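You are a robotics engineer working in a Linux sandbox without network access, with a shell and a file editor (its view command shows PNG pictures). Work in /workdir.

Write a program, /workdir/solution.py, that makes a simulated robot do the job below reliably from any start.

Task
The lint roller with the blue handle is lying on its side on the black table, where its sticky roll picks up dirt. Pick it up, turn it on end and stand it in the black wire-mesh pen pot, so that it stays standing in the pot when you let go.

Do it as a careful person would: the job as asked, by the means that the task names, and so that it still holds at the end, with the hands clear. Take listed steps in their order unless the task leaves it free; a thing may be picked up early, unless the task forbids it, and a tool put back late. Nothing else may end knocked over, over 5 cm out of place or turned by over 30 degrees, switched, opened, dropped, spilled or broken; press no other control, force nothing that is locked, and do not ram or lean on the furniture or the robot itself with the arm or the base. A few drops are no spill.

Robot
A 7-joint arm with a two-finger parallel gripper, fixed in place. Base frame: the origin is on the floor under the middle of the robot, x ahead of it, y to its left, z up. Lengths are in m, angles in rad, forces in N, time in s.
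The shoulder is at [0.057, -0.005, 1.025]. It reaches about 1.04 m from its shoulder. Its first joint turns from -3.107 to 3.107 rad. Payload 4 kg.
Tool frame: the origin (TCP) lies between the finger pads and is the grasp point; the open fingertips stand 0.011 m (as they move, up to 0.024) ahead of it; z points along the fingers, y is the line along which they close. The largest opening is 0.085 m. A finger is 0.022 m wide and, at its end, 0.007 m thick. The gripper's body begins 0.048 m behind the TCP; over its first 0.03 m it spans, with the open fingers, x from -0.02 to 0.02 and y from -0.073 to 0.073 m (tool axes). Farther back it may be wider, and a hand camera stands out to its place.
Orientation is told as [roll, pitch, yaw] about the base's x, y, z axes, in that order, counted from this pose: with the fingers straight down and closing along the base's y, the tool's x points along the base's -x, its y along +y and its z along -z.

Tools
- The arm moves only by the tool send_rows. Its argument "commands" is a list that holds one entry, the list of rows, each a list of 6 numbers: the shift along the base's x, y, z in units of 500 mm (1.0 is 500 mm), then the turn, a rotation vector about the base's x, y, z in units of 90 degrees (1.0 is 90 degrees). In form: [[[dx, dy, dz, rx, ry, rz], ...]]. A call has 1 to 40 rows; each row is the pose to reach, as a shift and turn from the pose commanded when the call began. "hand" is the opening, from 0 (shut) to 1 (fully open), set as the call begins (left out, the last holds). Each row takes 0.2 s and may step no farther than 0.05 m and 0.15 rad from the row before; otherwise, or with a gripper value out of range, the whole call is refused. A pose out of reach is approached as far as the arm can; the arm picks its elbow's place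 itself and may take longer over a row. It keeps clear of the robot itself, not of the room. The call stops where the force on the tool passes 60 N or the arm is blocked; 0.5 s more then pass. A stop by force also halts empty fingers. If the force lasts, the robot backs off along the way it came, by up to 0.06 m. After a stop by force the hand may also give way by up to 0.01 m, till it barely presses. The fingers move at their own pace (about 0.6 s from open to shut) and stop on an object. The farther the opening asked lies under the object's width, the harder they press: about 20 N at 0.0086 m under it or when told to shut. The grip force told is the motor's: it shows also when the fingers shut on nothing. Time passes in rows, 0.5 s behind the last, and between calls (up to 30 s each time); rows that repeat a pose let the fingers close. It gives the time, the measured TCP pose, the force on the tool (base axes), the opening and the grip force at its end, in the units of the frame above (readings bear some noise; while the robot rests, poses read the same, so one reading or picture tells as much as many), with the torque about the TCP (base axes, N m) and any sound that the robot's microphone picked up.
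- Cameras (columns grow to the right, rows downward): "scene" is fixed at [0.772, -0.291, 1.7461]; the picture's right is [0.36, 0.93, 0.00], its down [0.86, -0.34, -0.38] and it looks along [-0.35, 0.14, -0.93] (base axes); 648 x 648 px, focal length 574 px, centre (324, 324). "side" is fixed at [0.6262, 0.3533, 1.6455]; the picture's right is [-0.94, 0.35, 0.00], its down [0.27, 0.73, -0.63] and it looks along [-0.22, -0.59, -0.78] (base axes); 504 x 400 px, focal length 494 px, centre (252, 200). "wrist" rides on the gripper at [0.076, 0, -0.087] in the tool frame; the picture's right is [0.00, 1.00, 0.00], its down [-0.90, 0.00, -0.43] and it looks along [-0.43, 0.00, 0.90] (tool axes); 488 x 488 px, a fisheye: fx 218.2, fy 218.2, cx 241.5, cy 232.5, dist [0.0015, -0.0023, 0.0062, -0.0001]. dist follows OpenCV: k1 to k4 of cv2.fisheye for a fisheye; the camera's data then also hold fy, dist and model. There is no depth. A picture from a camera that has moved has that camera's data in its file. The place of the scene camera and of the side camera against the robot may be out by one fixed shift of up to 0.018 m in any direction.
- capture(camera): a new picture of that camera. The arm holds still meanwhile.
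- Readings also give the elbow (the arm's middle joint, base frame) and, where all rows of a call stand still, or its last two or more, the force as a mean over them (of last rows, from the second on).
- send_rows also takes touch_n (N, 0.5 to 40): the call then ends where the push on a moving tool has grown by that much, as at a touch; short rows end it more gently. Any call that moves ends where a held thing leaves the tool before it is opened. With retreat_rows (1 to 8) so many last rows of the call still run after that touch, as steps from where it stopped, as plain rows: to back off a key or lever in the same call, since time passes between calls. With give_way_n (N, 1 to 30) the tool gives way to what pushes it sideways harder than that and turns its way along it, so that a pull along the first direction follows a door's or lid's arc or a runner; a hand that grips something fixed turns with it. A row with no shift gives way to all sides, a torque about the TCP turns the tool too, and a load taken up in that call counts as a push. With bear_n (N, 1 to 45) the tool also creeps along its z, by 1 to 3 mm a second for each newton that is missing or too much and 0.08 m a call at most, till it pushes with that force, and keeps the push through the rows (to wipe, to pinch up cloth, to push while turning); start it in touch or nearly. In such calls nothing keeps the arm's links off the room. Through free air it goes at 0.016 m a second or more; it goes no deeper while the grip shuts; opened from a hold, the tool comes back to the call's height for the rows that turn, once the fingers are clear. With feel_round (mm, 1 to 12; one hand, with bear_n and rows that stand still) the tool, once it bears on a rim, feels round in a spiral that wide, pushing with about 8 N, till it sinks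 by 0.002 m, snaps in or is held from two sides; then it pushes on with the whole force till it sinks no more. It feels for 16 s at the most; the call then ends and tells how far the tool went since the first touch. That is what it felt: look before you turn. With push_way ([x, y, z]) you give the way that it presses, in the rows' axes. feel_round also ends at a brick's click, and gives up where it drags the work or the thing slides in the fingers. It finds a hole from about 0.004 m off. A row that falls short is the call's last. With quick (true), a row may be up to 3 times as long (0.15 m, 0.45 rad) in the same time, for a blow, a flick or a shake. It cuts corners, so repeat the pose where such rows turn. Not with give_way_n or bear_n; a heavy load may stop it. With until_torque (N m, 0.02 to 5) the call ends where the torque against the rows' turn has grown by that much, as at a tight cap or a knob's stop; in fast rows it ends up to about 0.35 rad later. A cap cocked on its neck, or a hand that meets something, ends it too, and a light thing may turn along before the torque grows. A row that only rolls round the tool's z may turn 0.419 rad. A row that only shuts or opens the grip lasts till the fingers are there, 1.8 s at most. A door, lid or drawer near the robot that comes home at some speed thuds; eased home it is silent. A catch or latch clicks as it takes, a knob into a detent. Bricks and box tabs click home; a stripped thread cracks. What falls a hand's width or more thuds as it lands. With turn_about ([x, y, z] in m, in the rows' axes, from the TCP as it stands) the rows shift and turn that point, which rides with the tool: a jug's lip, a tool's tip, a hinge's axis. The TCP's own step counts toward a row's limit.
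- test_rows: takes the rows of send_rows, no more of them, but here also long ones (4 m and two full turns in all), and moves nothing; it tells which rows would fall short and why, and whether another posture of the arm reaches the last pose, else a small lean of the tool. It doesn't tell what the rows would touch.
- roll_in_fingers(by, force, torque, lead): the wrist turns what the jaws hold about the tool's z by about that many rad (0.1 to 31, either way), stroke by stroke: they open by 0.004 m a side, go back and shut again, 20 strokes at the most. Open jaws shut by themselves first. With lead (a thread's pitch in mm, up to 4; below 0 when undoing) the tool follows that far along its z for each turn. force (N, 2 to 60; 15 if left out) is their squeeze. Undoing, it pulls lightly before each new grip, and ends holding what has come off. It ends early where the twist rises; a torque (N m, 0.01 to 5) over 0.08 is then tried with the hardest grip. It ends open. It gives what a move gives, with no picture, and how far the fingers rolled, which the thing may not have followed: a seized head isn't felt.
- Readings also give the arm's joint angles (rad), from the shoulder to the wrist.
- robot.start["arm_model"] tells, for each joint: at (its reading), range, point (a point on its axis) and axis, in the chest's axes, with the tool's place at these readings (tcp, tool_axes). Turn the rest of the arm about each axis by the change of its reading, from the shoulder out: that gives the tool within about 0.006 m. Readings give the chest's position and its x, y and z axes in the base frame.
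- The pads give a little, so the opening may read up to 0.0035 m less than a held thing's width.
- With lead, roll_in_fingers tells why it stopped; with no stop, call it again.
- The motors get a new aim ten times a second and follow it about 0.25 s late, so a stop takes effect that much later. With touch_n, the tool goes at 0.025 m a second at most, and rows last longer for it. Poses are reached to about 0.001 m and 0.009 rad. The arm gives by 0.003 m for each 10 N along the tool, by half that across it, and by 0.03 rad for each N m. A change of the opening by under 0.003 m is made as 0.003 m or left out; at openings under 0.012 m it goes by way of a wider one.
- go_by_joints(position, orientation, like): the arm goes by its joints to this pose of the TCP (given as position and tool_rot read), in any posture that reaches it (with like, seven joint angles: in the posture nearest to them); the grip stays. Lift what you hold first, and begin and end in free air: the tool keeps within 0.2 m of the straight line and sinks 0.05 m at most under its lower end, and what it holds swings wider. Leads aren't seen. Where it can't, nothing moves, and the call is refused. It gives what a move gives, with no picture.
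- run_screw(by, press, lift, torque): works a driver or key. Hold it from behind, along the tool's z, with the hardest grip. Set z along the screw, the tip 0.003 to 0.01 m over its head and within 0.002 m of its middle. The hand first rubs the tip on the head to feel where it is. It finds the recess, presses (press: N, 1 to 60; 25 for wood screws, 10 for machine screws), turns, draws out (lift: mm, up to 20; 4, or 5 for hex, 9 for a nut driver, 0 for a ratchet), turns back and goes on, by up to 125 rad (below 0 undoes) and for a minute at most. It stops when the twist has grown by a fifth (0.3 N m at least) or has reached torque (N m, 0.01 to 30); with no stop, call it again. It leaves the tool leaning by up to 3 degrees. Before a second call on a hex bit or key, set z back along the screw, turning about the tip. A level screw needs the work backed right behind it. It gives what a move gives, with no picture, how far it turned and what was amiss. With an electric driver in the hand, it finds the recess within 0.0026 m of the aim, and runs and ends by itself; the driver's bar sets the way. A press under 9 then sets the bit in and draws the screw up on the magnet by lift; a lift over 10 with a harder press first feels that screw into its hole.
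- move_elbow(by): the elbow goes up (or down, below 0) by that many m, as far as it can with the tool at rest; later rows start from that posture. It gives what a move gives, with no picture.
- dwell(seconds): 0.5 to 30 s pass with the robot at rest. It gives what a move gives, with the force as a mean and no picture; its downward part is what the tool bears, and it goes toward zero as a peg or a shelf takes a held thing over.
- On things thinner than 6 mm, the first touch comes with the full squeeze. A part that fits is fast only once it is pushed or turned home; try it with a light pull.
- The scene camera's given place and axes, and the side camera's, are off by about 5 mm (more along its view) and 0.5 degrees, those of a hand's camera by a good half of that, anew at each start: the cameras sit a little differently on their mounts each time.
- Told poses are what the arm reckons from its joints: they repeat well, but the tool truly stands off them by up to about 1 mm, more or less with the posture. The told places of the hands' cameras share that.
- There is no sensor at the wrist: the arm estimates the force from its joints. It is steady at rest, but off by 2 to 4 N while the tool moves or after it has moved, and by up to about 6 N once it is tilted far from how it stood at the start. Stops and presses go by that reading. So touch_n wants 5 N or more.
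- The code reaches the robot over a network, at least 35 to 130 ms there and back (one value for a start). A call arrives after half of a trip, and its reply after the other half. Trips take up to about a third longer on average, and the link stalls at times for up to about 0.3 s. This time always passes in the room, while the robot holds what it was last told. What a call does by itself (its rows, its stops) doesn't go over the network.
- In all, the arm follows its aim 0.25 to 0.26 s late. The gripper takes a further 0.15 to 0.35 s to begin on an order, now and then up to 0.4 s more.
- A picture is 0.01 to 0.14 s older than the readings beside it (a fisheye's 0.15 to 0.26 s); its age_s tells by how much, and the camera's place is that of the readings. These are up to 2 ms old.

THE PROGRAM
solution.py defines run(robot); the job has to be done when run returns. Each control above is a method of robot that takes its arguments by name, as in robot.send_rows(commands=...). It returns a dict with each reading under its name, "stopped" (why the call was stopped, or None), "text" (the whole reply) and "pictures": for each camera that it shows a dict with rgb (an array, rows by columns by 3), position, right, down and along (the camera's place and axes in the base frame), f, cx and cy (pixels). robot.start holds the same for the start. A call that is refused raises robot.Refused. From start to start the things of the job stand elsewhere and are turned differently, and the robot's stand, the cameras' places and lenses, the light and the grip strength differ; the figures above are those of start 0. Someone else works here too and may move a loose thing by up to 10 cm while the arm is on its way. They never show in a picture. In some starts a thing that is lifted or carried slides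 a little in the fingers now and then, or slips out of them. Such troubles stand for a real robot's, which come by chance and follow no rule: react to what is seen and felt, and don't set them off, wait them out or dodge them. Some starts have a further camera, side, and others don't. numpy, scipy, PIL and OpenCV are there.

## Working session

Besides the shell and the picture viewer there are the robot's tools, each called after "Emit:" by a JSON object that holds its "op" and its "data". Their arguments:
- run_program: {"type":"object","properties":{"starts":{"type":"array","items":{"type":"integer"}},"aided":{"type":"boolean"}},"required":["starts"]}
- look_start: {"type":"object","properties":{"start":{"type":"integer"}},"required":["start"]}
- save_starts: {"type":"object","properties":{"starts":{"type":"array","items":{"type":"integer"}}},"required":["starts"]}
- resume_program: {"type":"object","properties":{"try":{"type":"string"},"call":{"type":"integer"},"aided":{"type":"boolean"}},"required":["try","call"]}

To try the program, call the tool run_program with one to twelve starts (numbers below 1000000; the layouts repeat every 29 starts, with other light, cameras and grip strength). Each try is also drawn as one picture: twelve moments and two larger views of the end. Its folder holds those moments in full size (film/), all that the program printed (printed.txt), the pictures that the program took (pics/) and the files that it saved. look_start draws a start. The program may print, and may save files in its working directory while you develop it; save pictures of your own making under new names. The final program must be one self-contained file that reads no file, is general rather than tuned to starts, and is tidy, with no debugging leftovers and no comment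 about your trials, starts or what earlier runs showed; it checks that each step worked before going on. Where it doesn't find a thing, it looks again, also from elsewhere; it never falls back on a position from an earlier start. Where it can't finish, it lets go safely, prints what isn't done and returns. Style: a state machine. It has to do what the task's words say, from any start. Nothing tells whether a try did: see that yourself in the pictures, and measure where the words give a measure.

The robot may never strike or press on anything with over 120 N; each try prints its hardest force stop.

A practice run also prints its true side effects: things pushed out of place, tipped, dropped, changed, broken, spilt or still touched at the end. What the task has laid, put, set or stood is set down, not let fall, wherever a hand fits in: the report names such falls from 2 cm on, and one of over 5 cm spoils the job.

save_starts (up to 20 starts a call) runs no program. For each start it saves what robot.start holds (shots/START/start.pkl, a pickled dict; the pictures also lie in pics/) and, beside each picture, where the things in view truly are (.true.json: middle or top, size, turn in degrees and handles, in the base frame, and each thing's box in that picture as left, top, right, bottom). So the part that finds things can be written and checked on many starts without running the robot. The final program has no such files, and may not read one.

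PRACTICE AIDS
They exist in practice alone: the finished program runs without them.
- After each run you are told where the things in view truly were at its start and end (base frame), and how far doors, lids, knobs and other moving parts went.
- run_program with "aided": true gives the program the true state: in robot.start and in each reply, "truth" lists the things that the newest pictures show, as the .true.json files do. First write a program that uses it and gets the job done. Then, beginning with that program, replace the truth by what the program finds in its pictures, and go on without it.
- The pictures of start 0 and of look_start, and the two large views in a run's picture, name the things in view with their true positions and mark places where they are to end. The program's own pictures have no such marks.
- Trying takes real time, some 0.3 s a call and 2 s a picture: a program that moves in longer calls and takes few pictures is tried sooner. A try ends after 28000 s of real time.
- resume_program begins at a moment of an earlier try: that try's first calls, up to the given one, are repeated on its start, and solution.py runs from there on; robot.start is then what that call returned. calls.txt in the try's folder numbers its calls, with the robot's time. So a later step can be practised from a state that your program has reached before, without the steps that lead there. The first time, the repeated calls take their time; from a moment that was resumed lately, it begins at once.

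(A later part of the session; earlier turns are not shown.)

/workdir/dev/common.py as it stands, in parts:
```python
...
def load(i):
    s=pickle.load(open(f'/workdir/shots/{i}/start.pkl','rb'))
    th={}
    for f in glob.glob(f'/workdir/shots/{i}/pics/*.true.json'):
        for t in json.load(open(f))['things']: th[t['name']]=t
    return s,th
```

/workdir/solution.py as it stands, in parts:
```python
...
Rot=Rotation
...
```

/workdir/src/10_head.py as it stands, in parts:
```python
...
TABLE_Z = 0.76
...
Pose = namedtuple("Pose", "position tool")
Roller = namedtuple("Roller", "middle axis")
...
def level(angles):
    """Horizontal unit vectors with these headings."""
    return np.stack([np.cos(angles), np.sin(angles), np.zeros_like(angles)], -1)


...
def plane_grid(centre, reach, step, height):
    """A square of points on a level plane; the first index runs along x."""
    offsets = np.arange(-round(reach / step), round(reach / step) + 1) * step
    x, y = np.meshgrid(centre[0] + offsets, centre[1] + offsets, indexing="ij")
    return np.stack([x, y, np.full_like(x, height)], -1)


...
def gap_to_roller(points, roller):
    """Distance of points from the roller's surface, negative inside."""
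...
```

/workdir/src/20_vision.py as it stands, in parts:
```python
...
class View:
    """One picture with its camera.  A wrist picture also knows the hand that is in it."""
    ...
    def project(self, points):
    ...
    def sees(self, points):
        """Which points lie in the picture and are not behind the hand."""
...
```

```bash
cd /workdir && cat src/20_vision.py
```

```text
# ---------------------------------------------------------------- pictures

class View:
    """One picture with its camera.  A wrist picture also knows the hand that is in it."""

    def __init__(self, picture, hand=None, opening=0.0):
        self.picture = picture
        self.hand, self.opening = hand, opening
        self.position = np.array(picture["position"], float)
        self.axes = np.array([picture["right"], picture["down"], picture["along"]], float)
        self.fisheye = picture.get("model") == "fisheye"
        red, green, blue = np.moveaxis(np.asarray(picture["rgb"], np.float32), -1, 0)
        self.grey = (red + green + blue) / 3
        self.light = (red + green) / 2
        self.blueness = blue - self.light
        self.blue = ramp(self.blueness / (blue + 25), 0.20, 0.36)
        self.white = ramp(np.minimum(np.minimum(red, green), blue), 75, 125)
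        self.warm = ramp((red - blue) / (red + 25), 0.14, 0.28)

    def project(self, points):
        x, y, z = np.moveaxis((points - self.position) @ self.axes.T, -1, 0)
        if self.fisheye:
            off_axis = np.hypot(x, y) + 1e-12
            angle = np.arctan2(off_axis, z)
            scale = angle * np.polyval([*self.picture["dist"][::-1], 1.0], angle ** 2) / off_axis
        else:
            scale = 1 / np.maximum(z, 1e-6)
        f = self.picture["f"]
        return np.stack([self.picture["cx"] - 0.5 + f * scale * x,
                         self.picture["cy"] - 0.5 + self.picture.get("fy", f) * scale * y], -1)

    @staticmethod
    def sample(image, pixels):
        return ndimage.map_coordinates(image, [pixels[..., 1], pixels[..., 0]], order=1, mode="nearest")

    def sees(self, points):
        """Which points lie in the picture and are not behind the hand."""
        pixels = self.project(points)
        seen = ((pixels > 2) & (pixels < np.array(self.grey.shape[::-1]) - 3)).all(-1)
        seen &= unit(points - self.position) @ self.axes[2] > np.cos(1.08)
        if self.hand is not None:
            eye = (self.position - self.hand.position) @ self.hand.tool
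            rays = (points - self.position) @ self.hand.tool
            for face, tip in ((0.02, -0.008), (0.011, 0.027), (-0.011, 0.027), (-0.02, -0.008)):
                share = (face - eye[0]) / np.minimum(rays[..., 0], -1e-9)
                side, ahead = np.abs(eye[1] + share * rays[..., 1]), eye[2] + share * rays[..., 2]
                finger = (side > self.opening / 2 - 0.002) & (side < self.opening / 2 + 0.018 - 0.7 * np.minimum(ahead, 0))
                seen &= ~((share < 1) & ((ahead < -0.045) | finger & (ahead < tip)))
        return seen

    def behind(self, points, roller):
        """Which points the roller hides."""
        rays = unit(points - self.position)
        hidden = np.zeros(points.shape[:-1], bool)
        for station in np.linspace(-HALF_LENGTH, HALF_LENGTH - 0.015, 18):
            ball = roller.middle + station * roller.axis - self.position
            hidden |= ball @ ball - (rays @ ball) ** 2 < (roller_radius(station) + 0.005) ** 2
        return hidden


# ---------------------------------------------------------------- finding the roller

def roller_likeness(view, middles, axes):
    """For each pose, from -1 to 1: is there a blue handle with a white roll on it?"""
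    sideways = unit(np.cross(axes, middles - view.position))

    def share(image, stations, spread, margin):
        station, side = combinations(stations, spread)
        offset = side * (roller_radius(station) + margin)
        points = middles[:, None] + station[:, None] * axes[:, None] + offset[:, None] * sideways[:, None]
        return ((2 * view.sample(image, view.project(points)) - 1) * view.sees(points)).mean(1)

    handle, roll = np.linspace(-0.1, -0.008, 9), np.linspace(0.022, 0.095, 5)
    return (0.30 * share(view.blue, handle, (-0.6, 0, 0.6), 0)
            - 0.15 * share(view.blue, handle, (-1, 1), 0.006)
            - 0.08 * share(view.blue, (-0.128, -0.121), (-0.5, 0.5), 0)
            + 0.30 * share(view.white, roll, (-0.75, 0, 0.75), 0)
            - 0.11 * share(view.white, roll, (-1, 1), 0.006)
            - 0.06 * share(view.white, (0.135, 0.145), (-0.5, 0.5), 0))


def likeliest(view, middles, axes):
    scores = roller_likeness(view, middles, axes)
    best = scores.argmax()
    return Roller(middles[best], axes[best]), scores[best]


def roller_outline(view, roller):
    """Points of the roller's outline, with their tangents, outward directions and whether they are blue."""
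    eye = view.position - roller.middle
    eye_station = eye @ roller.axis
    toward = eye - eye_station * roller.axis
    distance, toward = length(toward), unit(toward)
    sideways = np.cross(roller.axis, toward)
    parts = []

    def add(stations, radii, angles, tangent, outward, blue):
        radial = np.cos(angles)[:, None] * toward + np.sin(angles)[:, None] * sideways
        points = roller.middle + stations[:, None] * roller.axis + radii[:, None] * radial
        parts.append((points, tangent(radial), outward(radial), np.full(len(points), blue)))

    for blue, stations in ((True, np.linspace(-0.102, -0.004, 22)), (False, np.linspace(0.008, 0.1, 20))):
        radii = roller_radius(stations)
        for side in (-1, 1):
            add(stations, radii, side * np.arccos(np.minimum(radii / distance, 1)),
                lambda radial: np.broadcast_to(roller.axis, radial.shape), lambda radial: radial, blue)

    def add_arc(station, radius, facing, near, blue):
        angles = np.linspace(-1.0, 1.0, 11) + (0 if near else np.pi)
        add(np.full(11, station), np.full(11, radius), angles,
            lambda radial: np.cross(roller.axis, radial),
            lambda radial: np.broadcast_to(facing * roller.axis, radial.shape), blue)

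    add_arc(-HALF_LENGTH, HANDLE_RADII[0], -1, eye_station > -HALF_LENGTH, True)
    add_arc(ROLL_END, ROLL_RADIUS, 1, eye_station < ROLL_END, False)
    if eye_station < ROLL_START:
        add_arc(HANDLE_STATIONS[-1], HANDLE_RADII[-1], 1, True, True)
    else:
        add_arc(ROLL_START, ROLL_RADIUS, -1, True, False)
    return [np.concatenate(part) for part in zip(*parts)]


def outline_edges(view, roller, reach):
    """Match the outline to the picture's edges, up to `reach` pixels away.

    Gives the outline points, the edge pixels, the normals there and how clear each edge is (0 to 1).
    """
    points, tangents, outward, blue = roller_outline(view, roller)
    pixels = view.project(points)
    normals = unit(view.project(points + 1e-4 * tangents) - pixels)[:, ::-1] * (1, -1)
    normals *= np.sign((normals * (view.project(points + 1e-4 * outward) - pixels)).sum(1))[:, None]
    offsets = np.arange(-reach - 2, reach + 2.1, 0.25)
    lines = pixels[:, None] + offsets[:, None] * normals[:, None]
    profiles = np.where(blue[:, None], view.sample(view.blueness, lines), view.sample(view.light, lines))
    falls = -ndimage.gaussian_filter1d(profiles, 3.0, axis=1, order=1, mode="nearest") * 4
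    best = (falls * np.exp(-0.5 * (offsets / reach) ** 2)).argmax(1)
    near = np.abs(offsets - offsets[best, None]) < 1.6
    weights = np.maximum(falls, 0) ** 2 * near + 1e-9
    shifts = (weights * offsets).sum(1) / weights.sum(1)
    clear = ramp(falls[np.arange(len(best)), best], 3.0, 9.0) * view.sees(points)
    return points, pixels + shifts[:, None] * normals, normals, clear


def fit_roller(views, model, spreads, reaches=(8, 5, 3, 2, 2)):
    """Fit the roller's outline to the edges in some views.

    `model(values, view)` gives the roller as that view has it; the values start at zero and are
    expected within `spreads`.  Gives the values and the share of the visible outline that fits.
    """
    spreads = np.array(spreads, float)
    values, support = np.zeros(len(spreads)), 0.0
    for reach in reaches:
        matches = [outline_edges(view, model(values, view), reach) for view in views]
        clear = np.concatenate([match[3] for match in matches])
        anchors = [model(values, view) for view in views]

        def misses(trial):
            parts = []
            for view, anchor, (points, edges, normals, _) in zip(views, anchors, matches):
                roller = model(trial, view)
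                moved = roller.middle + (points - anchor.middle) @ turn(np.cross(anchor.axis, roller.axis)).T
                parts.append(((view.project(moved) - edges) * normals).sum(1))
            return np.concatenate(parts)

        for _ in range(4):
            miss = misses(values)
            slopes = np.stack([(misses(values + step) - miss) / 1e-3 for step in 1e-3 * np.diag(spreads)], 1)
            weights = clear / (1 + (miss / (0.3 * reach)) ** 2)
            normal = slopes.T @ (weights[:, None] * slopes) + np.eye(len(spreads))
            values = values - spreads * np.linalg.solve(normal, slopes.T @ (weights * miss) + values / spreads)
        visible = sum(view.sees(match[0]).sum() for view, match in zip(views, matches))
        support = (clear * (np.abs(misses(values)) < 1.3)).sum() / max(visible, 60)
    return values, support


def adjusted(roller, values):
    """The roller shifted by values[:3] and its axis bent by values[3:6]."""
    return Roller(roller.middle + values[:3], unit(roller.axis + values[3:6]))


def refit_lying_roller(view, rough):
    """The lying roller, measured exactly, if it is within a few pixels of `rough`; else None."""
    values, support = fit_roller([view], lambda values, _: adjusted(rough, values),
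                                 (0.01, 0.01, 0.0003, 0.1, 0.1, 0.003))
    return adjusted(rough, values * (1, 1, 0, 1, 1, 0)) if support > 0.45 else None


def find_lying_roller(view, centre, reach):
    """The roller lying on the table within `reach` of `centre`, or None."""
    grid = plane_grid(centre, reach, 0.003, LYING_Z)
    blue = (view.sample(view.blue, view.project(grid)) > 0.5) & view.sees(grid)
    thick = ndimage.binary_erosion(ndimage.binary_closing(blue), iterations=2)
    spots = grid[::2, ::2][thick[::2, ::2]]
    if not len(spots):
        return None
    spots = spots[::len(spots) // 400 + 1]
    index, angle = combinations(range(len(spots)), np.radians(np.arange(0, 360, 6)))
    rough, score = likeliest(view, spots[index.astype(int)] + 0.06 * level(angle), level(angle))
    return refit_lying_roller(view, rough) if score > 0.4 else None


def mount_error(views, roller):
    """How far the wrist camera sits off its told place (tool axes), from views of the lying roller."""
    def model(values, view):
        return Roller(roller.middle + (*values[3:5], 0) - view.hand.tool @ values[:3],
                      level(heading(roller.axis) + values[5]))

    values, support = fit_roller(views, model, (0.004, 0.004, 0.004, 0.01, 0.01, 0.05), (10, 8, 5, 3, 2, 2))
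    return values[:3] if support > 0.55 and length(values[:3]) < 0.015 else None


def find_held_roller(view, expected):
    """The roller in the fingers, in tool axes, allowing for its having slid or pivoted; or None."""
    slide, sink, pivot = combinations(np.arange(-0.03, 0.031, 0.005), np.arange(-0.012, 0.013, 0.006),
                                      np.radians(np.arange(-30, 61, 3)))
    pitch = np.arctan2(expected.axis[2], expected.axis[0])
    axes = np.stack([np.cos(pitch + pivot), 0 * pivot, np.sin(pitch + pivot)], -1)
    station = -expected.middle @ expected.axis
    grip = (expected.middle + station * expected.axis) * (1, 0, 1)
    middles = grip + sink[:, None] * np.cross(axes, (0, 1, 0)) + (slide - station)[:, None] * axes
    rough, score = likeliest(view, *in_base(Roller(middles, axes), view.hand))
    if score < 0.25:
        return None
    rough = in_tool(rough, view.hand)
    values, support = fit_roller([view], lambda values, _: in_base(adjusted(rough, values), view.hand),
                                 (0.01, 0.002, 0.01, 0.15, 0.03, 0.15))
    return adjusted(rough, values) if support > 0.4 else None


def find_standing_roller(view, pot):
    """The roller standing in the pot, upright or leaning on its wall; or None."""
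    x, y, lean_x, lean_y = combinations(*[(-0.01, 0, 0.01)] * 2, *[np.arange(-0.24, 0.25, 0.04)] * 2)
    axes = unit(np.stack([lean_x, lean_y, -np.ones_like(x)], -1))
    feet = np.stack([pot[0] + x, pot[1] + y, np.full_like(x, POT_FLOOR_Z)], -1)
    rough, score = likeliest(view, feet - HALF_LENGTH * axes, axes)
    if score < 0.2:
        return None
    values, support = fit_roller([view], lambda values, _: adjusted(rough, values),
                                 (0.005, 0.005, 0.005, 0.05, 0.05, 0.001), (5, 3, 2, 2))
    return adjusted(rough, values) if support > 0.35 else None


# ---------------------------------------------------------------- finding the pot

def ring_evidence(view, centre, reach, step, height, roller):
    """For each place of a square grid: how plainly a wire ring of the pot's size lies round it at this height.

    Gives the summed evidence and the share of the ring that could be seen.
    """
    half = int(np.ceil(POT_RADIUS / step)) + 2
    grid = plane_grid(centre, (round(reach / step) + half) * step, step, height)
    pixels = view.project(grid)
    pixel_size = length(np.append(centre[:2], height) - view.position) / view.picture["f"]
    blur = max(0.0014, 0.8 * pixel_size) / step
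    flat = blur ** 2 * ndimage.gaussian_filter(np.log(view.sample(view.grey, pixels) + 10), blur)
    xx, yy = (ndimage.correlate1d(flat, (1, -2, 1), axis) for axis in (0, 1))
    xy = np.gradient(np.gradient(flat, axis=0), axis=1)
    seen = view.sees(grid)
    if roller is not None:
        seen &= ~view.behind(grid, roller)
    weight = seen / (np.sqrt(xx ** 2 + 2 * xy ** 2 + yy ** 2) + 0.015)
    dark = 1 - np.maximum(ramp(view.sample(view.grey, pixels), 140, 190), view.sample(view.warm, pixels))
    x, y = np.mgrid[-half:half + 1, -half:half + 1]
    distance = np.maximum(np.hypot(x, y), 1e-9)
    ring = np.maximum(1 - np.abs(distance - POT_RADIUS / step), 0)
    ring /= ring.sum()
    evidence = sum(fftconvolve(-part * weight * dark, ring * factor / distance ** 2, "valid")
                   for part, factor in ((xx, x * x), (xy, 2 * x * y), (yy, y * y)))
    return evidence, fftconvolve(seen.astype(float), ring, "valid")


def pot_match(view, centre, reach, step, roller):
    """The likeliest place of the pot within `reach` of `centre`, and its score."""
    rim, rim_seen = ring_evidence(view, centre, reach, step, POT_RIM_Z - POT_WIRE, roller)
    foot, foot_seen = ring_evidence(view, centre, reach, step, TABLE_Z + POT_WIRE, roller)
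    scores = (rim + 0.6 * foot) / np.maximum(rim_seen + 0.6 * foot_seen, 1.0)
    best = np.unravel_index(scores.argmax(), scores.shape)
    return plane_grid(centre, reach, step, TABLE_Z)[best], scores[best]


def find_pot(view, centre, reach, roller=None):
    """The middle of the pot's foot within `reach` of `centre`, or None.  The roller may hide part of it."""
    place, _ = pot_match(view, centre, reach, 0.0015, roller)
    place, score = pot_match(view, place, 0.004, 0.0005, roller)
    return place if score > 0.4 else None


# ---------------------------------------------------------------- the table

class TableMap:
    """Where the table is, where it is bare, and where the arm is known to have room."""

    REACH, STEP = 1.3, 0.01

    def __init__(self, views, roller, pot, hand):
        grid = plane_grid((0, 0), self.REACH, self.STEP, TABLE_Z)
        around = gap_to_roller(grid, roller)
        dark, other = np.zeros((2,) + around.shape, bool)
        for view in views:
            pixels = view.project(grid)
            seen = view.sees(grid) & ~self.behind_robot(view, grid, pixels, hand)
            if not (seen & (around < 0.3)).any():
                continue
            grey = view.sample(view.grey, pixels)
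            usual = np.percentile(grey[seen & (around < 0.3)], 40)
            plain = (grey < max(2 * usual, 100)) & (view.sample(view.warm, pixels) < 0.6)
            dark |= seen & plain
            other |= seen & ~(plain & (grey > 0.45 * usual)) & ~view.behind(grid, roller)
        under = (around < 0.03) | (length(grid - pot) < POT_RADIUS)
        patches, _ = ndimage.label(ndimage.binary_opening(dark, iterations=2) | under)
        top = np.isin(patches, patches[under])
        self.bare = self.depth_inside(top & ~other)
        self.top = self.depth_inside(self.hull(top))
        self.room = self.depth_inside(self.hull(top | (length(grid[..., :2]) < 0.4)))

    @staticmethod
    def behind_robot(view, grid, pixels, hand):
        """Where the robot's dark parts, the stand and the hand, could pass for the table."""
        rays = unit(grid - view.position)
        hidden = np.zeros(grid.shape[:-1], bool)
        balls = [(height * UP, 0.25) for height in np.linspace(0, 0.85, 6)]
        if view.hand is None:
            balls.append((hand.position - 0.06 * hand.tool[:, 2], 0.13))
        else:
            hidden |= pixels[..., 1] > view.picture["cy"] + 15
        for centre, radius in balls:
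            ball = centre - view.position
            hidden |= ball @ ball - np.maximum(rays @ ball, 0) ** 2 < radius ** 2
        return hidden

    @staticmethod
    def hull(mask):
        corners = cv2.convexHull(np.argwhere(mask)[:, ::-1].astype(np.int32))
        return cv2.fillConvexPoly(np.zeros(mask.shape, np.uint8), corners, 1) > 0

    def depth_inside(self, mask):
        """A function that tells how far points lie inside the mask (negative outside)."""
        depths = self.STEP * (ndimage.distance_transform_edt(mask) - ndimage.distance_transform_edt(~mask))
        return lambda points: ndimage.map_coordinates(
            depths, np.moveaxis(points[..., :2] + self.REACH, -1, 0) / self.STEP, order=1, mode="nearest")
```

```bash
cd /workdir && cat src/30_plan.py
```

```text
# ---------------------------------------------------------------- kinematics

class Kinematics:
    """The arm's model, for many postures at once."""

    def __init__(self, start):
        model = start["arm_model"]
        chest, origin = np.array(start["chest axes"]).T, np.array(start["chest position"])
        self.limits = np.array(model["range"])
        self.points = np.array(model["point"]) @ chest.T + origin
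        self.axes = unit(np.array(model["axis"]) @ chest.T)
        self.tcp = chest @ model["tcp"] + origin
        self.tool = Rotation.from_matrix(chest @ np.array(model["tool_axes"]).T).as_matrix()
        points, axes, pose = self.forward(-np.array([model["at"]]))
        self.points, self.axes, self.tcp, self.tool = points[0], axes[0], pose.position[0], pose.tool[0]
        self.shoulder = np.array([*self.points[0, :2], self.points[1, 2]])
        self.upper_arm, self.forearm = np.diff(self.points[[1, 3, 5], 2])
        self.hand = self.tcp[2] - self.points[5, 2]
        self.reach = self.upper_arm + self.forearm

    def forward(self, joints):
        """The joints' points and axes, and the tool's pose."""
        rotation, shift = np.tile(np.eye(3), (len(joints), 1, 1)), np.zeros((len(joints), 3))
        points, axes = np.empty((2, len(joints), 7, 3))
        for j in range(7):
            points[:, j] = rotation @ self.points[j] + shift
            axes[:, j] = rotation @ self.axes[j]
            rotation = rotation @ turn(joints[:, j, None] * self.axes[j])
            shift = points[:, j] - rotation @ self.points[j]
        return points, axes, Pose(rotation @ self.tcp + shift, rotation @ self.tool)

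    def to_wrist(self, pose):
        return pose.position - self.hand * pose.tool[..., 2] - self.shoulder

    def pulled_in(self, pose):
        """The pose, moved level toward the shoulder if the wrist would be out of reach."""
        wrist = self.to_wrist(pose)
        allowed = np.sqrt(np.maximum((self.reach - 0.015) ** 2 - wrist[..., 2] ** 2, 0))
        excess = np.maximum(length(wrist[..., :2]) - allowed, 0)
        return Pose(pose.position - excess[..., None] * level(heading(wrist)), pose.tool)

    def inverse(self, pose, wrist_side):
        """Elbow-up postures for poses; `wrist_side` (1 or -1) is the way that the wrist bends."""
        wrist = self.to_wrist(pose)
        distance, upper, lower = length(wrist), self.upper_arm, self.forearm
        elbow = np.arccos(np.clip((distance ** 2 - upper ** 2 - lower ** 2) / (2 * upper * lower), -1, 1))
        swing = heading(wrist)
        lean = np.arccos(wrist[:, 2] / distance) - np.arctan2(lower * np.sin(elbow), upper + lower * np.cos(elbow))
        rest = inverted(turn(swing[:, None] * UP) @ turn((lean + elbow)[:, None] * (0, 1, 0))) @ pose.tool @ self.tool.T
        return np.stack([swing, lean, 0 * swing, elbow,
                         -np.arctan2(wrist_side * rest[:, 1, 2], wrist_side * rest[:, 0, 2]),
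                         wrist_side * np.arccos(np.clip(rest[:, 2, 2], -1, 1)),
                         -np.arctan2(wrist_side * rest[:, 2, 1], -wrist_side * rest[:, 2, 0])], -1)

    def strain(self, joints):
        """Zero for an easy posture, more near the joints' ends, infinite at them."""
        spare = np.minimum(joints - self.limits[:, 0], self.limits[:, 1] - joints)
        cost = 3 * (ramp(-spare, -0.4, -0.08) ** 2).sum(-1) + 3 * np.maximum(-joints[:, 1], 0)
        return np.where(spare.min(-1) < 0.08, np.inf, cost)

    def path_strain(self, joints, path):
        """The worst strain as the arm follows a path from these postures, with the least joint motion."""
        worst = np.zeros(len(joints))
        for goal in path:
            for _ in range(5):
                points, axes, pose = self.forward(joints)
                error = np.hstack([goal.position - pose.position, 0.3 * turn_between(pose.tool, goal.tool)])
                slopes = np.concatenate([np.cross(axes, pose.position[:, None] - points), 0.3 * axes], -1)
                step = (slopes @ np.linalg.solve(inverted(slopes) @ slopes + 2e-5 * np.eye(6), error[..., None]))[..., 0]
                joints = joints + step / np.maximum(length(step) / 0.4, 1)[:, None]
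            worst = np.maximum(worst, np.where(length(error) < 0.003, self.strain(joints), np.inf))
        return worst


# ---------------------------------------------------------------- planning

# The hand and wrist as balls: x, y, z in the tool frame, and radius.
HAND_BALLS = np.array([(0, side * y, z, radius) for side in (-1, 1) for y, z, radius in
                       ((0.027, 0.008, 0.016), (0.034, -0.025, 0.022), (0.042, -0.068, 0.028))]
                      + [(0, 0, -0.125, 0.045), (-0.045, 0, -0.106, 0.028), (0.083, 0, -0.104, 0.026),
                         (0.055, -0.025, -0.157, 0.03), (0.055, 0.025, -0.157, 0.03),
                         (0, 0, -0.19, 0.046), (0, 0, -0.25, 0.046), (0, 0, -0.31, 0.06)])
GRASP_OPENING = 0.042
NECK = -0.027
BEST_LEAN = np.radians(35)
RELAY_LIFT = 0.018
CARRY_CLEARANCE = 0.025
LOOK_STANDOFF = 0.06
WITHDRAWAL = 0.11

# A way to take the handle: `lean` points the fingers toward the roll, `bank` rolls the hand about
# the roller, and `facing` is 1 with the camera on the roll's side, -1 with it on the handle's.
Grip = namedtuple("Grip", "lean bank facing")
Grasp = namedtuple("Grasp", "grip joints for_pot")


def chosen(group, index):
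    return type(group)(*(member[index] for member in group))


def raised(pose, height):
    return Pose(pose.position + np.asarray(height)[..., None] * UP, pose.tool)


def backed(pose, distance):
    return Pose(pose.position - distance * pose.tool[..., 2], pose.tool)


def grip_place(grip):
    """The station to grip and how far the TCP stays short of the axis, to clear the roll and the table."""
    cos, sin = np.cos(grip.lean), np.abs(np.sin(grip.lean))
    station = np.where(grip.lean >= 0, NECK - 0.005 * sin,
                       np.minimum(NECK, ROLL_START - 0.002 - (0.025 * sin + 0.02) / cos))
    short = np.where(grip.lean >= 0, 0.002, np.maximum(0.002, (0.029 + 0.02 * sin) / cos - 0.048))
    for opening, tip in ((GRASP_OPENING, 0.022), (0.022, 0.024)):
        depth = (ROLL_RADIUS - 0.0035 - (opening / 2 + 0.009) * np.abs(np.sin(grip.bank))) / np.cos(grip.bank)
        short = np.maximum(short, tip - (depth - 0.011 * sin) / cos)
    return station, short


def grasp_pose(roller, grip):
    lean, bank, facing = (np.asarray(value)[..., None] for value in grip)
    down = np.sin(bank) * np.cross(UP, roller.axis) - np.cos(bank) * UP
    z = np.sin(lean) * roller.axis + np.cos(lean) * down
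    x = facing * (np.cos(lean) * roller.axis - np.sin(lean) * down)
    station, short = (np.asarray(value)[..., None] for value in grip_place(grip))
    return Pose(roller.middle + station * roller.axis - short * z, np.stack([x, np.cross(z, x), z], -1))


def upright_pose(held, foot, bearing):
    """The pose in which the held roller stands upright on `foot`, with the hand pointing along `bearing`."""
    side = unit((0, 1, 0) - held.axis[1] * held.axis)
    ahead = level(bearing)
    down = np.broadcast_to(-UP, ahead.shape)
    tool = np.stack([down, np.cross(ahead, down), ahead], -1) @ np.array([held.axis, side, np.cross(held.axis, side)])
    return Pose(foot - rotated(tool, held.middle + HALF_LENGTH * held.axis), tool)


def spine(roller):
    """Points along the roller's axis, on a new last-but-one index."""
    stations = np.linspace(-HALF_LENGTH, HALF_LENGTH, 7)[:, None]
    return roller.middle[..., None, :] + stations * roller.axis[..., None, :]


def shortfall(gaps, wanted, least):
    """A cost that grows from 0 as a gap falls under `wanted`, and is infinite under `least`."""
    return np.where(gaps < least, np.inf, 3 * ramp(-gaps, -wanted, -least) ** 2)


class Planner:
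    """Chooses poses and postures that the arm can reach with room to spare."""

    def __init__(self, kinematics):
        self.kinematics = kinematics
        self.table = None
        self.pot, self.pot_doubt = None, 0.0

    def crowding(self, path, mind_pot=True):
        """The cost of the hand's nearness to the pot, the robot's stand and the edge of the known room."""
        worst = 0.0
        for pose in path:
            balls, radii = pose.position[:, None] + HAND_BALLS[:, :3] @ inverted(pose.tool), HAND_BALLS[:, 3]
            stand = np.hypot(length(balls[..., :2] - self.kinematics.shoulder[:2]), np.maximum(balls[..., 2] - 1.0, 0))
            cost = shortfall((stand - radii).min(1), 0.22, 0.12)
            if self.table is not None:
                cost += 40 * np.maximum(0.13 - (self.table.room(balls) - radii).min(1), 0)
            if mind_pot and self.pot is not None:
                cost += shortfall((gap_to_pot(balls, self.pot) - radii).min(1) - self.pot_doubt, 0.035, 0.003)
            worst = np.maximum(worst, cost)
        return worst

    def hover_pose(self, grasp):
        return self.kinematics.pulled_in(raised(backed(grasp, 0.1), 0.09))

    def descent(self, grasp):
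        """The way from hovering to the grasp and a little up again."""
        hover, ready = self.hover_pose(grasp), backed(grasp, 0.045)
        between = Pose((hover.position + ready.position) / 2, grasp.tool)
        return [hover, between, ready, grasp, raised(grasp, RELAY_LIFT)]

    def grasp_costs(self, rollers, grips, wrist_sides):
        """The cost of each grasp, and the posture to hover in before it."""
        kinematics = self.kinematics
        grasps = grasp_pose(rollers, grips)
        path = self.descent(grasps)
        joints = kinematics.inverse(path[0], wrist_sides)
        costs = self.crowding(path) + kinematics.strain(joints)
        costs[length(kinematics.to_wrist(grasps)) > kinematics.reach - 0.01] = np.inf
        left = np.isfinite(costs)
        if left.any():
            costs[left] += kinematics.path_strain(joints[left], [chosen(pose, left) for pose in path])
        return costs, joints

    def grasps(self, roller, joints_now):
        """Ways to take the lying roller, the best first; those that suit standing it in the pot lead."""
        lean, bank, facing, wrist_side = combinations(np.radians(np.arange(-45, 41, 5)),
                                                      np.radians(np.arange(-45, 46, 5)), (1, -1), (1, -1))
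        grips = Grip(lean, bank, facing)
        station, short = grip_place(grips)
        costs, joints = self.grasp_costs(roller, grips, wrist_side)
        camera_low = facing * lean < np.radians(-21)
        shallow = short + 0.011 * np.abs(np.tan(lean)) > 0.0245
        costs[camera_low | shallow] = np.inf
        for_pot = (facing > 0) & (lean > np.radians(24)) & (np.abs(bank) < np.radians(26)) & (costs < 4)
        costs += 0.15 * np.abs(joints - joints_now).max(1) + 4 * np.abs(bank)
        costs += np.where(for_pot, 8 * np.abs(lean - BEST_LEAN), 100 + 2 * np.abs(lean) + 150 * (NECK - station))
        return [Grasp(chosen(grips, i), joints[i], for_pot[i]) for i in np.argsort(costs) if np.isfinite(costs[i])]

    def relays(self, roller, grip, joints_now):
        """Paths that lay the gripped roller down where it can be taken for the pot, the best first."""
        neck = roller.middle + NECK * roller.axis
        offsets = np.arange(-0.36, 0.37, 0.04)
        x, y, swing = combinations(offsets, offsets, np.radians(np.arange(-180, 181, 15)))
        shift = np.stack([x, y, 0 * x], -1)

        def laid(share, index):
            axis = level(heading(roller.axis) + share * swing[index])
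            return Roller(neck + share * shift[index] - NECK * axis, axis)

        goals = laid(1.0, slice(None))
        costs = 5 * length(shift) + 0.6 * np.abs(swing)
        costs += shortfall(self.table.bare(spine(goals)).min(1), 0.08, 0.035)
        costs += shortfall(self.table.top(spine(goals)).min(1), 0.16, 0.08)
        costs += shortfall(gap_to_pot(spine(goals), self.pot).min(1), 0.16, 0.07)
        index = np.flatnonzero(np.isfinite(costs))
        if len(index):
            best = Grip(*np.tile([[BEST_LEAN], [0.0], [1.0]], len(index)))
            costs[index] += 2 * np.minimum(*(self.grasp_costs(laid(1.0, index), best, side)[0] for side in (1, -1)))
        index = np.argsort(costs)[:min(np.isfinite(costs).sum(), 300)]
        if not len(index):
            return []
        costs, path = costs[index], []
        for share in np.linspace(0, 1, 13):
            carried = laid(share, index)
            path.append(raised(grasp_pose(carried, grip._replace(bank=grip.bank * (1 - share))), RELAY_LIFT))
            if share > 0.2:
                costs += shortfall(gap_to_pot(spine(carried), self.pot).min(1) - self.pot_doubt, 0.08, 0.035) / 3
        path.append(raised(path[-1], 0.001 - RELAY_LIFT))
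        whole = path + [backed(path[-1], 0.05), self.hover_pose(path[-1])]
        costs += self.crowding(whole) + self.kinematics.path_strain(np.tile(joints_now, (len(index), 1)), whole)
        return [[chosen(pose, i) for pose in path] for i in np.argsort(costs)[:8] if np.isfinite(costs[i])]

    def look_pose(self, held, bearing, standoff):
        """Upright, higher than the pot and short of it, so that the wrist camera sees both."""
        foot = self.pot + (POT_RIM_Z + CARRY_CLEARANCE - TABLE_Z) * UP - standoff * level(bearing)
        return upright_pose(held, foot, bearing)

    def carries(self, held, joints_now, standoff):
        """Bearings from which to stand the roller in the pot, each with the path there, the best first."""
        kinematics = self.kinematics
        bearing, wrist_side = combinations(np.radians(np.arange(0, 360, 10)), (1, -1))
        look = self.look_pose(held, bearing, standoff)
        down = upright_pose(held, self.pot, bearing)
        rest = [look, self.look_pose(held, bearing, 0.0), down, backed(down, WITHDRAWAL)]
        joints = kinematics.inverse(look, wrist_side)
        costs = kinematics.path_strain(joints, rest) + self.crowding(rest, mind_pot=False)
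        costs += 0.4 * np.abs(joints - joints_now).max(1)
        path, margin = [], np.inf
        for share in np.linspace(0, 1, 13)[1:-1]:
            pose = kinematics.forward(joints_now + share * (joints - joints_now))[2]
            roller = in_base(held, pose)
            lowest = spine(roller)[..., 2].min(1) - ROLL_RADIUS * length(roller.axis[:, :2])
            path.append(kinematics.pulled_in(raised(pose, np.maximum(POT_RIM_Z + CARRY_CLEARANCE - lowest, 0))))
            margin = np.minimum(margin, self.table.top(roller.middle))
        path.append(look)
        costs += 20 * np.maximum(0.15 - np.minimum(margin, self.table.top(in_base(held, look).middle)), 0)
        costs += self.crowding(path) + kinematics.path_strain(np.tile(joints_now, (len(joints), 1)), path)
        return [(bearing[i], [chosen(pose, i) for pose in path]) for i in np.argsort(costs)[:12] if np.isfinite(costs[i])]

    def lookouts(self, place, joints_now):
        """Poses with postures from which the wrist camera has a clear view of a place, the best first."""
        bearing, wrist_side = combinations(np.radians(np.arange(0, 360, 20)), (1, -1))
        ahead = level(bearing)
        above = Roller(np.append(place[:2], TABLE_Z + 0.3) - 0.08 * ahead, ahead)
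        poses = grasp_pose(above, Grip(np.radians(30), 0.0, 1.0))
        pulled = self.kinematics.pulled_in(poses)
        joints = self.kinematics.inverse(pulled, wrist_side)
        costs = self.kinematics.strain(joints) + self.crowding([pulled]) + 10 * length(pulled.position - poses.position)
        costs += 0.3 * np.abs(joints - joints_now).max(1)
        return [(chosen(pulled, i), joints[i]) for i in np.argsort(costs)[:4] if np.isfinite(costs[i])]
```

```bash
cd /workdir && cat solution.py; cat dev/common.py dev/t_plan.py dev/inhand.py dev/tile.py
```

```text
import numpy as np
from scipy.spatial.transform import Rotation
UP = np.array([0.0, 0.0, 1.0])
def turn(vectors):
    vectors = np.asarray(vectors, float)
    return Rotation.from_rotvec(vectors.reshape(-1, 3)).as_matrix().reshape(vectors.shape + (3,))
def turn_between(first, second):
    relative = second @ np.swapaxes(first, -1, -2)
    return Rotation.from_matrix(relative.reshape(-1, 3, 3)).as_rotvec().reshape(relative.shape[:-1])
def wrap(a): return (a + np.pi) % (2 * np.pi) - np.pi
class Kinematics:
    def __init__(self, start):
        model = start["arm_model"]
        chest = np.array(start["chest axes"]).T
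        origin = np.array(start["chest position"])
        self.axes = np.array(model["axis"]) @ chest.T
        self.axes /= np.linalg.norm(self.axes, axis=1, keepdims=True)
        self.points = np.array(model["point"]) @ chest.T + origin
        self.tcp = chest @ model["tcp"] + origin
        self.tool = Rotation.from_matrix(chest @ np.array(model["tool_axes"]).T).as_matrix()
        self.limits = np.array(model["range"])
        points, axes, tcp, tool = self.forward(-np.array([model["at"]]))
        self.points, self.axes, self.tcp, self.tool = points[0], axes[0], tcp[0], tool[0]
        self.shoulder = np.array([*self.points[0, :2], self.points[1, 2]])
        self.upper_arm, self.forearm = np.diff(self.points[[1, 3, 5], 2])
        self.hand = self.tcp[2] - self.points[5, 2]
    def forward(self, angles):
        count = len(angles)
        rotation, shift = np.tile(np.eye(3), (count, 1, 1)), np.zeros((count, 3))
        points, axes = np.empty((count, 7, 3)), np.empty((count, 7, 3))
        for j in range(7):
            points[:, j] = rotation @ self.points[j] + shift
            axes[:, j] = rotation @ self.axes[j]
            rotation = rotation @ turn(angles[:, j, None] * self.axes[j])
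            shift = points[:, j] - rotation @ self.points[j]
        return points, axes, rotation @ self.tcp + shift, rotation @ self.tool
    def inverse(self, position, tool):
        reach = position - self.hand * tool[..., 2] - self.shoulder
        distance = np.linalg.norm(reach, axis=-1)
        a, b = self.upper_arm, self.forearm
        bend = np.arccos(np.clip((distance ** 2 - a * a - b * b) / (2 * a * b), -1, 1))
        swing = np.arctan2(reach[..., 1], reach[..., 0])
        lean = np.arccos(reach[..., 2] / distance) - np.arctan2(b * np.sin(bend), a + b * np.cos(bend))
        forearm = turn(swing[..., None] * UP) @ turn((lean + bend)[..., None] * np.array([0, 1.0, 0]))
        wrist = np.swapaxes(forearm, -1, -2) @ tool @ self.tool.T
        return np.stack([swing, lean, 0 * swing, bend, -np.arctan2(wrist[..., 1, 2], wrist[..., 0, 2]),
                         np.arccos(np.clip(wrist[..., 2, 2], -1, 1)), -np.arctan2(wrist[..., 2, 1], -wrist[..., 2, 0])], -1)
import pickle
Rot=Rotation
R0=np.diag([-1.,1,-1])
def pose(r): return np.array(r['position']), Rot.from_euler('xyz',r['tool_rot']).as_matrix()@R0
class A:
    def __init__(s,robot): s.r=robot; s.last=robot.start; s.log=[]; s.k=Kinematics(robot.start)
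    def rows(s,p,R,step=0.04,ang=0.12):
        p0,Ra=pose(s.last); rv=Rot.from_matrix(R@Ra.T).as_rotvec(); d=p-p0
        n=int(max(1,np.ceil(np.linalg.norm(d)/step),np.ceil(np.linalg.norm(rv)/ang)))
        return [list(d*k/n/0.5)+list(rv*k/n/(np.pi/2)) for k in range(1,n+1)]
    def rep(s,tag,p,R):
        pp,RR=pose(s.last);l=s.last
        print(tag,'t',l['time_s'],'err',np.round(pp-p,4),np.round(Rot.from_matrix(RR@R.T).as_rotvec(),3),'F',l['ft_force'],'w',l['grip_width'],l['gripper_force'],'q',l['joint angles'],'mine',np.round(s.k.inverse(p,R),2),l['stopped'],[k for k in l if k not in s.r.start])
    def move(s,p,R,step=0.04,ang=0.12,**kw):
        rows=s.rows(p,R,step,ang)
        s.last=s.r.send_rows(commands=[rows],**kw); s.rep('rows%d %s'%(len(rows),kw),p,R)
    def go(s,p,R):
        s.last=s.r.go_by_joints(position=p.tolist(),orientation=Rot.from_matrix(R@R0).as_euler('xyz').tolist(),like=s.k.inverse(p,R).tolist()); s.rep('joints',p,R)
    def cap(s,cs,tag):
      for c in cs.split():
        r=s.r.capture(camera=c); 
        s.log.append((tag,c,r['pictures'][c],{k:v for k,v in s.last.items() if k!='pictures'},r.get('truth')))
        pickle.dump(s.log,open('log.pkl','wb'))
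def frame(a,phi,psi=0):
    b=np.cross([0,0,1],a); dn=np.cos(psi)*np.array([0,0,-1.])+np.sin(psi)*b
    z=np.sin(phi)*a+np.cos(phi)*dn; x=np.cos(phi)*a-np.sin(phi)*dn
    return np.stack([x,np.cross(z,x),z],1)

def run(robot):
    A_=A(robot)
    tr=robot.start['truth']; th={t['name']:t for t in tr}
    c=np.array(th['lint roller']['centre']);y=np.radians(th['lint roller']['yaw']);a=np.array([np.cos(y),np.sin(y),0])
    cam=robot.start['pictures']['scene']
    P=cam['position']+0.55*cam['along']+0.1*cam['down']
    yv=cam['along']; z=cam['down']
    R=np.stack([np.cross(yv,z),yv,z],1); R=Rot.from_matrix(R).as_matrix()
    try:
        A_.go(P,R); A_.cap('scene','sideon')
        R=R@turn([0,0,np.pi/2]) if abs(A_.k.inverse(P,R@turn([0,0,np.pi/2]))[6])<2 else R@turn([0,0,-np.pi/2])
        A_.move(P,R); A_.cap('scene','face85')
        A_.move(P,R,hand=0.55); A_.cap('scene','face47')
        A_.move(P,R,hand=0.27); A_.cap('scene','face23')
    except robot.Refused as e: print(e)
    first=True
    for s,phi in [(-0.04,40),(-0.027,40),(-0.02,40),(-0.027,25),(-0.027,0),(-0.04,40),(-0.033,40),(-0.027,48)]:
        phi=np.radians(phi);Rg=frame(a,phi);G=c+s*a-0.005*Rg[:,2]
        if A_.k.inverse(G,Rg)[3]<0.15: continue
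        if first: A_.go(G-0.1*Rg[:,2]+[0,0,0.08],Rg); first=False
        A_.move(G-0.04*Rg[:,2],Rg,hand=0.6)
        A_.move(G,Rg,step=0.015)
        A_.move(G,Rg,hand=0.0)
        A_.move(G+[0,0,0.04],Rg,step=0.01); A_.cap('wrist','lift %s %.0f'%(s,np.degrees(phi)))
        A_.move(G,Rg,step=0.01)
        A_.move(G,Rg,hand=0.6)
        A_.move(G-0.05*Rg[:,2],Rg); A_.cap('wrist','left')
        th={t['name']:t for t in A_.log[-1][-1]}
        c=np.array(th['lint roller']['centre']);y=np.radians(th['lint roller']['yaw']);a=np.array([np.cos(y),np.sin(y),0])
import pickle,json,glob,os,numpy as np,cv2
from scipy.spatial.transform import Rotation as Rot
def load(i):
    s=pickle.load(open(f'/workdir/shots/{i}/start.pkl','rb'))
    th={}
    for f in glob.glob(f'/workdir/shots/{i}/pics/*.true.json'):
        for t in json.load(open(f))['things']: th[t['name']]=t
    return s,th
from common import *
import sys,time
exec(open('../src/10_head.py').read()+open('../src/20_vision.py').read()+open('../src/30_plan.py').read())
np.set_printoptions(precision=2,suppress=True,linewidth=200)
R0=np.diag([-1.,1,-1])
ims=[]
for i in range(int(sys.argv[1]),int(sys.argv[2])):
    s,th=load(i);t=time.time()
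    hand=Pose(np.array(s['position']),Rot.from_euler('xyz',s['tool_rot']).as_matrix()@R0)
    views=[View(p,hand if cam=='wrist' else None,s['grip_width']) for cam,p in s['pictures'].items() if cam!='side']
    tr=th['lint roller'];r=Roller(np.array(tr['centre']),level(np.radians(tr['yaw'])));P=np.array(th['pen pot']['centre']);P[2]=TABLE_Z
    K=Kinematics(s);pl=Planner(K);pl.table=TableMap(views,r,P,hand);pl.pot=P;pl.pot_doubt=0.005
    g=plane_grid((0.5,-0.0) if i%29!=1 else (0,-0.5),0.8,0.005,TABLE_Z)[::-1,::-1]
    im=np.zeros(g.shape,'u1')
    for v in views[::-1]:
        m=v.sees(g);uv=v.project(g).astype('f4');im[m]=cv2.remap(v.picture['rgb'],uv[...,0],uv[...,1],1)[m]
    im=im[:,:,::-1].copy()
    for f,c in((pl.table.bare,(0,255,0)),(pl.table.top,(0,255,255)),(pl.table.room,(0,0,255))):
        cv2.drawContours(im,cv2.findContours((f(g)>0).astype('u1'),cv2.RETR_LIST,1)[0],-1,c,1)
    px=lambda p:(int((g[0,0,1]-p[1])/0.005),int((g[0,0,0]-p[0])/0.005))
    q=np.array(s['joint angles']);out='%2d '%i
    for rnd in range(2):
        gs=pl.grasps(r,q)
        if not gs: out+='NO GRASP';break
        G=gs[0];out+='[%s lean %.0f bank %.0f face %d short %.0f]'%('pot' if G.for_pot else 'rel',*np.degrees(G.grip[:2]),G.grip.facing,1000*grip_place(G.grip)[1])
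        gp=grasp_pose(r,G.grip);side=np.sign(G.joints[5]);
        cv2.line(im,px(gp.position),px(K.to_wrist(gp)+K.shoulder),(255,0,255),1)
        if G.for_pot:
            up=K.pulled_in(raised(gp,0.125));q=K.inverse(chosen(up,None),side)[0]
            if abs(q[5])<0.5: q=G.joints
            held=in_tool(r,gp);cs=pl.carries(held,q,LOOK_STANDOFF)
            if not cs: out+='NO CARRY';break
            b,path=cs[0];out+=' bearing %.0f'%((np.degrees(b-heading(P-K.shoulder))+180)%360-180)
            for p in path: cv2.circle(im,px(in_base(held,p).middle),1,(255,255,0),-1);cv2.circle(im,px(K.to_wrist(p)+K.shoulder),1,(255,0,255),-1)
            out+=' q %s maxz %.2f'%(K.inverse(chosen(path[-1],None),1)[0],max(p.position[2] for p in path))
            break
        q=K.inverse(chosen(gp,None),side)[0]
        rs=pl.relays(r,G.grip,q)
        if not rs: out+='NO RELAY';break
        held=in_tool(r,gp);r2=in_base(held,rs[0][-1]);out+=' move %.2f swing %.0f '%(length(r2.middle-r.middle),np.degrees(np.arccos(r2.axis@r.axis)))
        r=Roller(np.append(r2.middle[:2],LYING_Z),level(heading(r2.axis)));cv2.arrowedLine(im,px(r.middle-.108*r.axis),px(r.middle+.108*r.axis),(255,255,255),2)
    print(out,'%.1fs'%(time.time()-t));cv2.putText(im,str(i),(5,20),0,0.7,(0,255,255),2);ims.append(im)
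while len(ims)%5: ims.append(0*ims[0])
cv2.imwrite(sys.argv[3],np.vstack([np.hstack(ims[k:k+5]) for k in range(0,len(ims),5)]))
from common import *
import sys
np.set_printoptions(precision=4,suppress=True,linewidth=200)
R0=np.diag([-1.,1,-1])
for run in sys.argv[1:]:
  log=pickle.load(open(f'../runs/{run}/log.pkl','rb'))
  for tag,cam,p,last,truth in log:
    th={t['name']:t for t in truth}
    if cam=='wrist' and 'sticky roll' in th and 'lint roller' in th:
        R=Rot.from_euler('xyz',last['tool_rot']).as_matrix()@R0;P=np.array(last['position'])
        c=np.array(th['lint roller']['centre']);a=np.array(th['sticky roll']['axis']);at=R.T@a
        print(run,tag,'c',R.T@(c-P),'phi %.1f'%np.degrees(np.arctan2(at[2],at[0])),'side %.1f'%np.degrees(at[1]),last['grip_width'],last['gripper_force'],th.get('pen pot',{}).get('centre'),c)
import sys,cv2,numpy as np
# tile.py out cols size files...
out,cols,size=sys.argv[1],int(sys.argv[2]),int(sys.argv[3]);ims=[]
for f in sys.argv[4:]:
    im=cv2.imread(f);k=size/max(im.shape[:2]);im=cv2.resize(im,None,fx=k,fy=k,interpolation=cv2.INTER_CUBIC if k>1 else cv2.INTER_AREA)
    c=np.zeros((size,size,3),'u1');c[:im.shape[0],:im.shape[1]]=im[:size,:size];cv2.putText(c,f.split('/')[-1][:-4],(3,16),0,0.5,(0,255,255),1);ims.append(c)
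while len(ims)%cols: ims.append(np.zeros_like(ims[0]))
cv2.imwrite(out,np.vstack([np.hstack(ims[k:k+cols]) for k in range(0,len(ims),cols)]))
```

View /workdir/v/a.png

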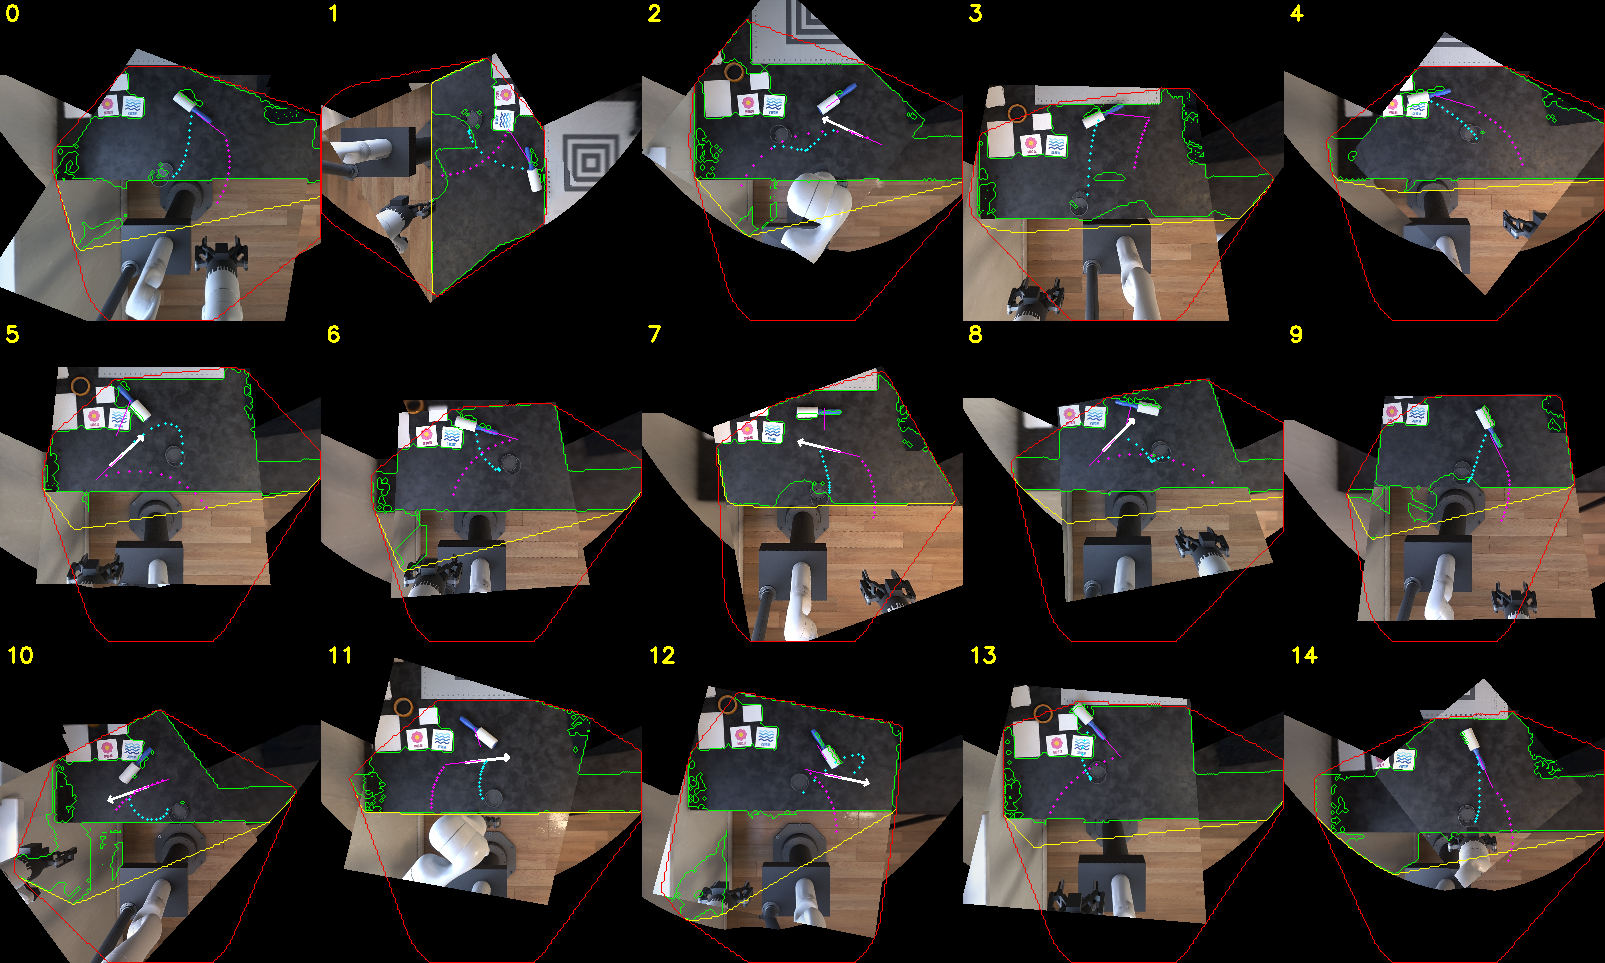

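```bash
cd /workdir/dev && cat > t_chroma.py <<'EOF'
from common import *
import sys
exec(open('../src/10_head.py').read()+open('../src/20_vision.py').read())
R0=np.diag([-1.,1,-1])
ims=[]
for i in map(int,sys.argv[2:]):
    s,th=load(i)
    hand=Pose(np.array(s['position']),Rot.from_euler('xyz',s['tool_rot']).as_matrix()@R0)
    tr=th['lint roller'];r=Roller(np.array(tr['centre']),level(np.radians(tr['yaw'])))
    v=View(s['pictures']['scene'])
    g=plane_grid((0.5,-0.0),0.8,0.005,TABLE_Z)[::-1,::-1]
    m=v.sees(g);uv=v.project(g).astype('f4')
    rgb=cv2.GaussianBlur(v.picture['rgb'].astype('f4'),(0,0),1.5)
    o=cv2.remap(rgb,uv[...,0],uv[...,1],1)
    ch=(o[...,0]-o[...,2])/(o[...,0]+o[...,2]+10)
    near=m&(gap_to_roller(g,r)<0.3)&(o.mean(-1)<110)
    u=np.median(ch[near]);ug=np.median(o.mean(-1)[near])
    c=cv2.applyColorMap(np.clip((ch-u)*800+128,0,255).astype('u1'),cv2.COLORMAP_JET);c[~m]=0
    o[~m]=0
    print(i,'usual chroma %.3f grey %.0f'%(u,ug))
    ims.append(np.vstack([np.clip(o[:,:,::-1]*1.5,0,255).astype('u1'),c]))
cv2.imwrite(sys.argv[1],np.hstack(ims))
EOF
python3 t_chroma.py ../v/c.png 0 6 9 10 12
```

```text
0 usual chroma -0.116 grey 45
6 usual chroma -0.054 grey 54
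9 usual chroma -0.052 grey 52
10 usual chroma -0.046 grey 45
12 usual chroma -0.039 grey 48
```

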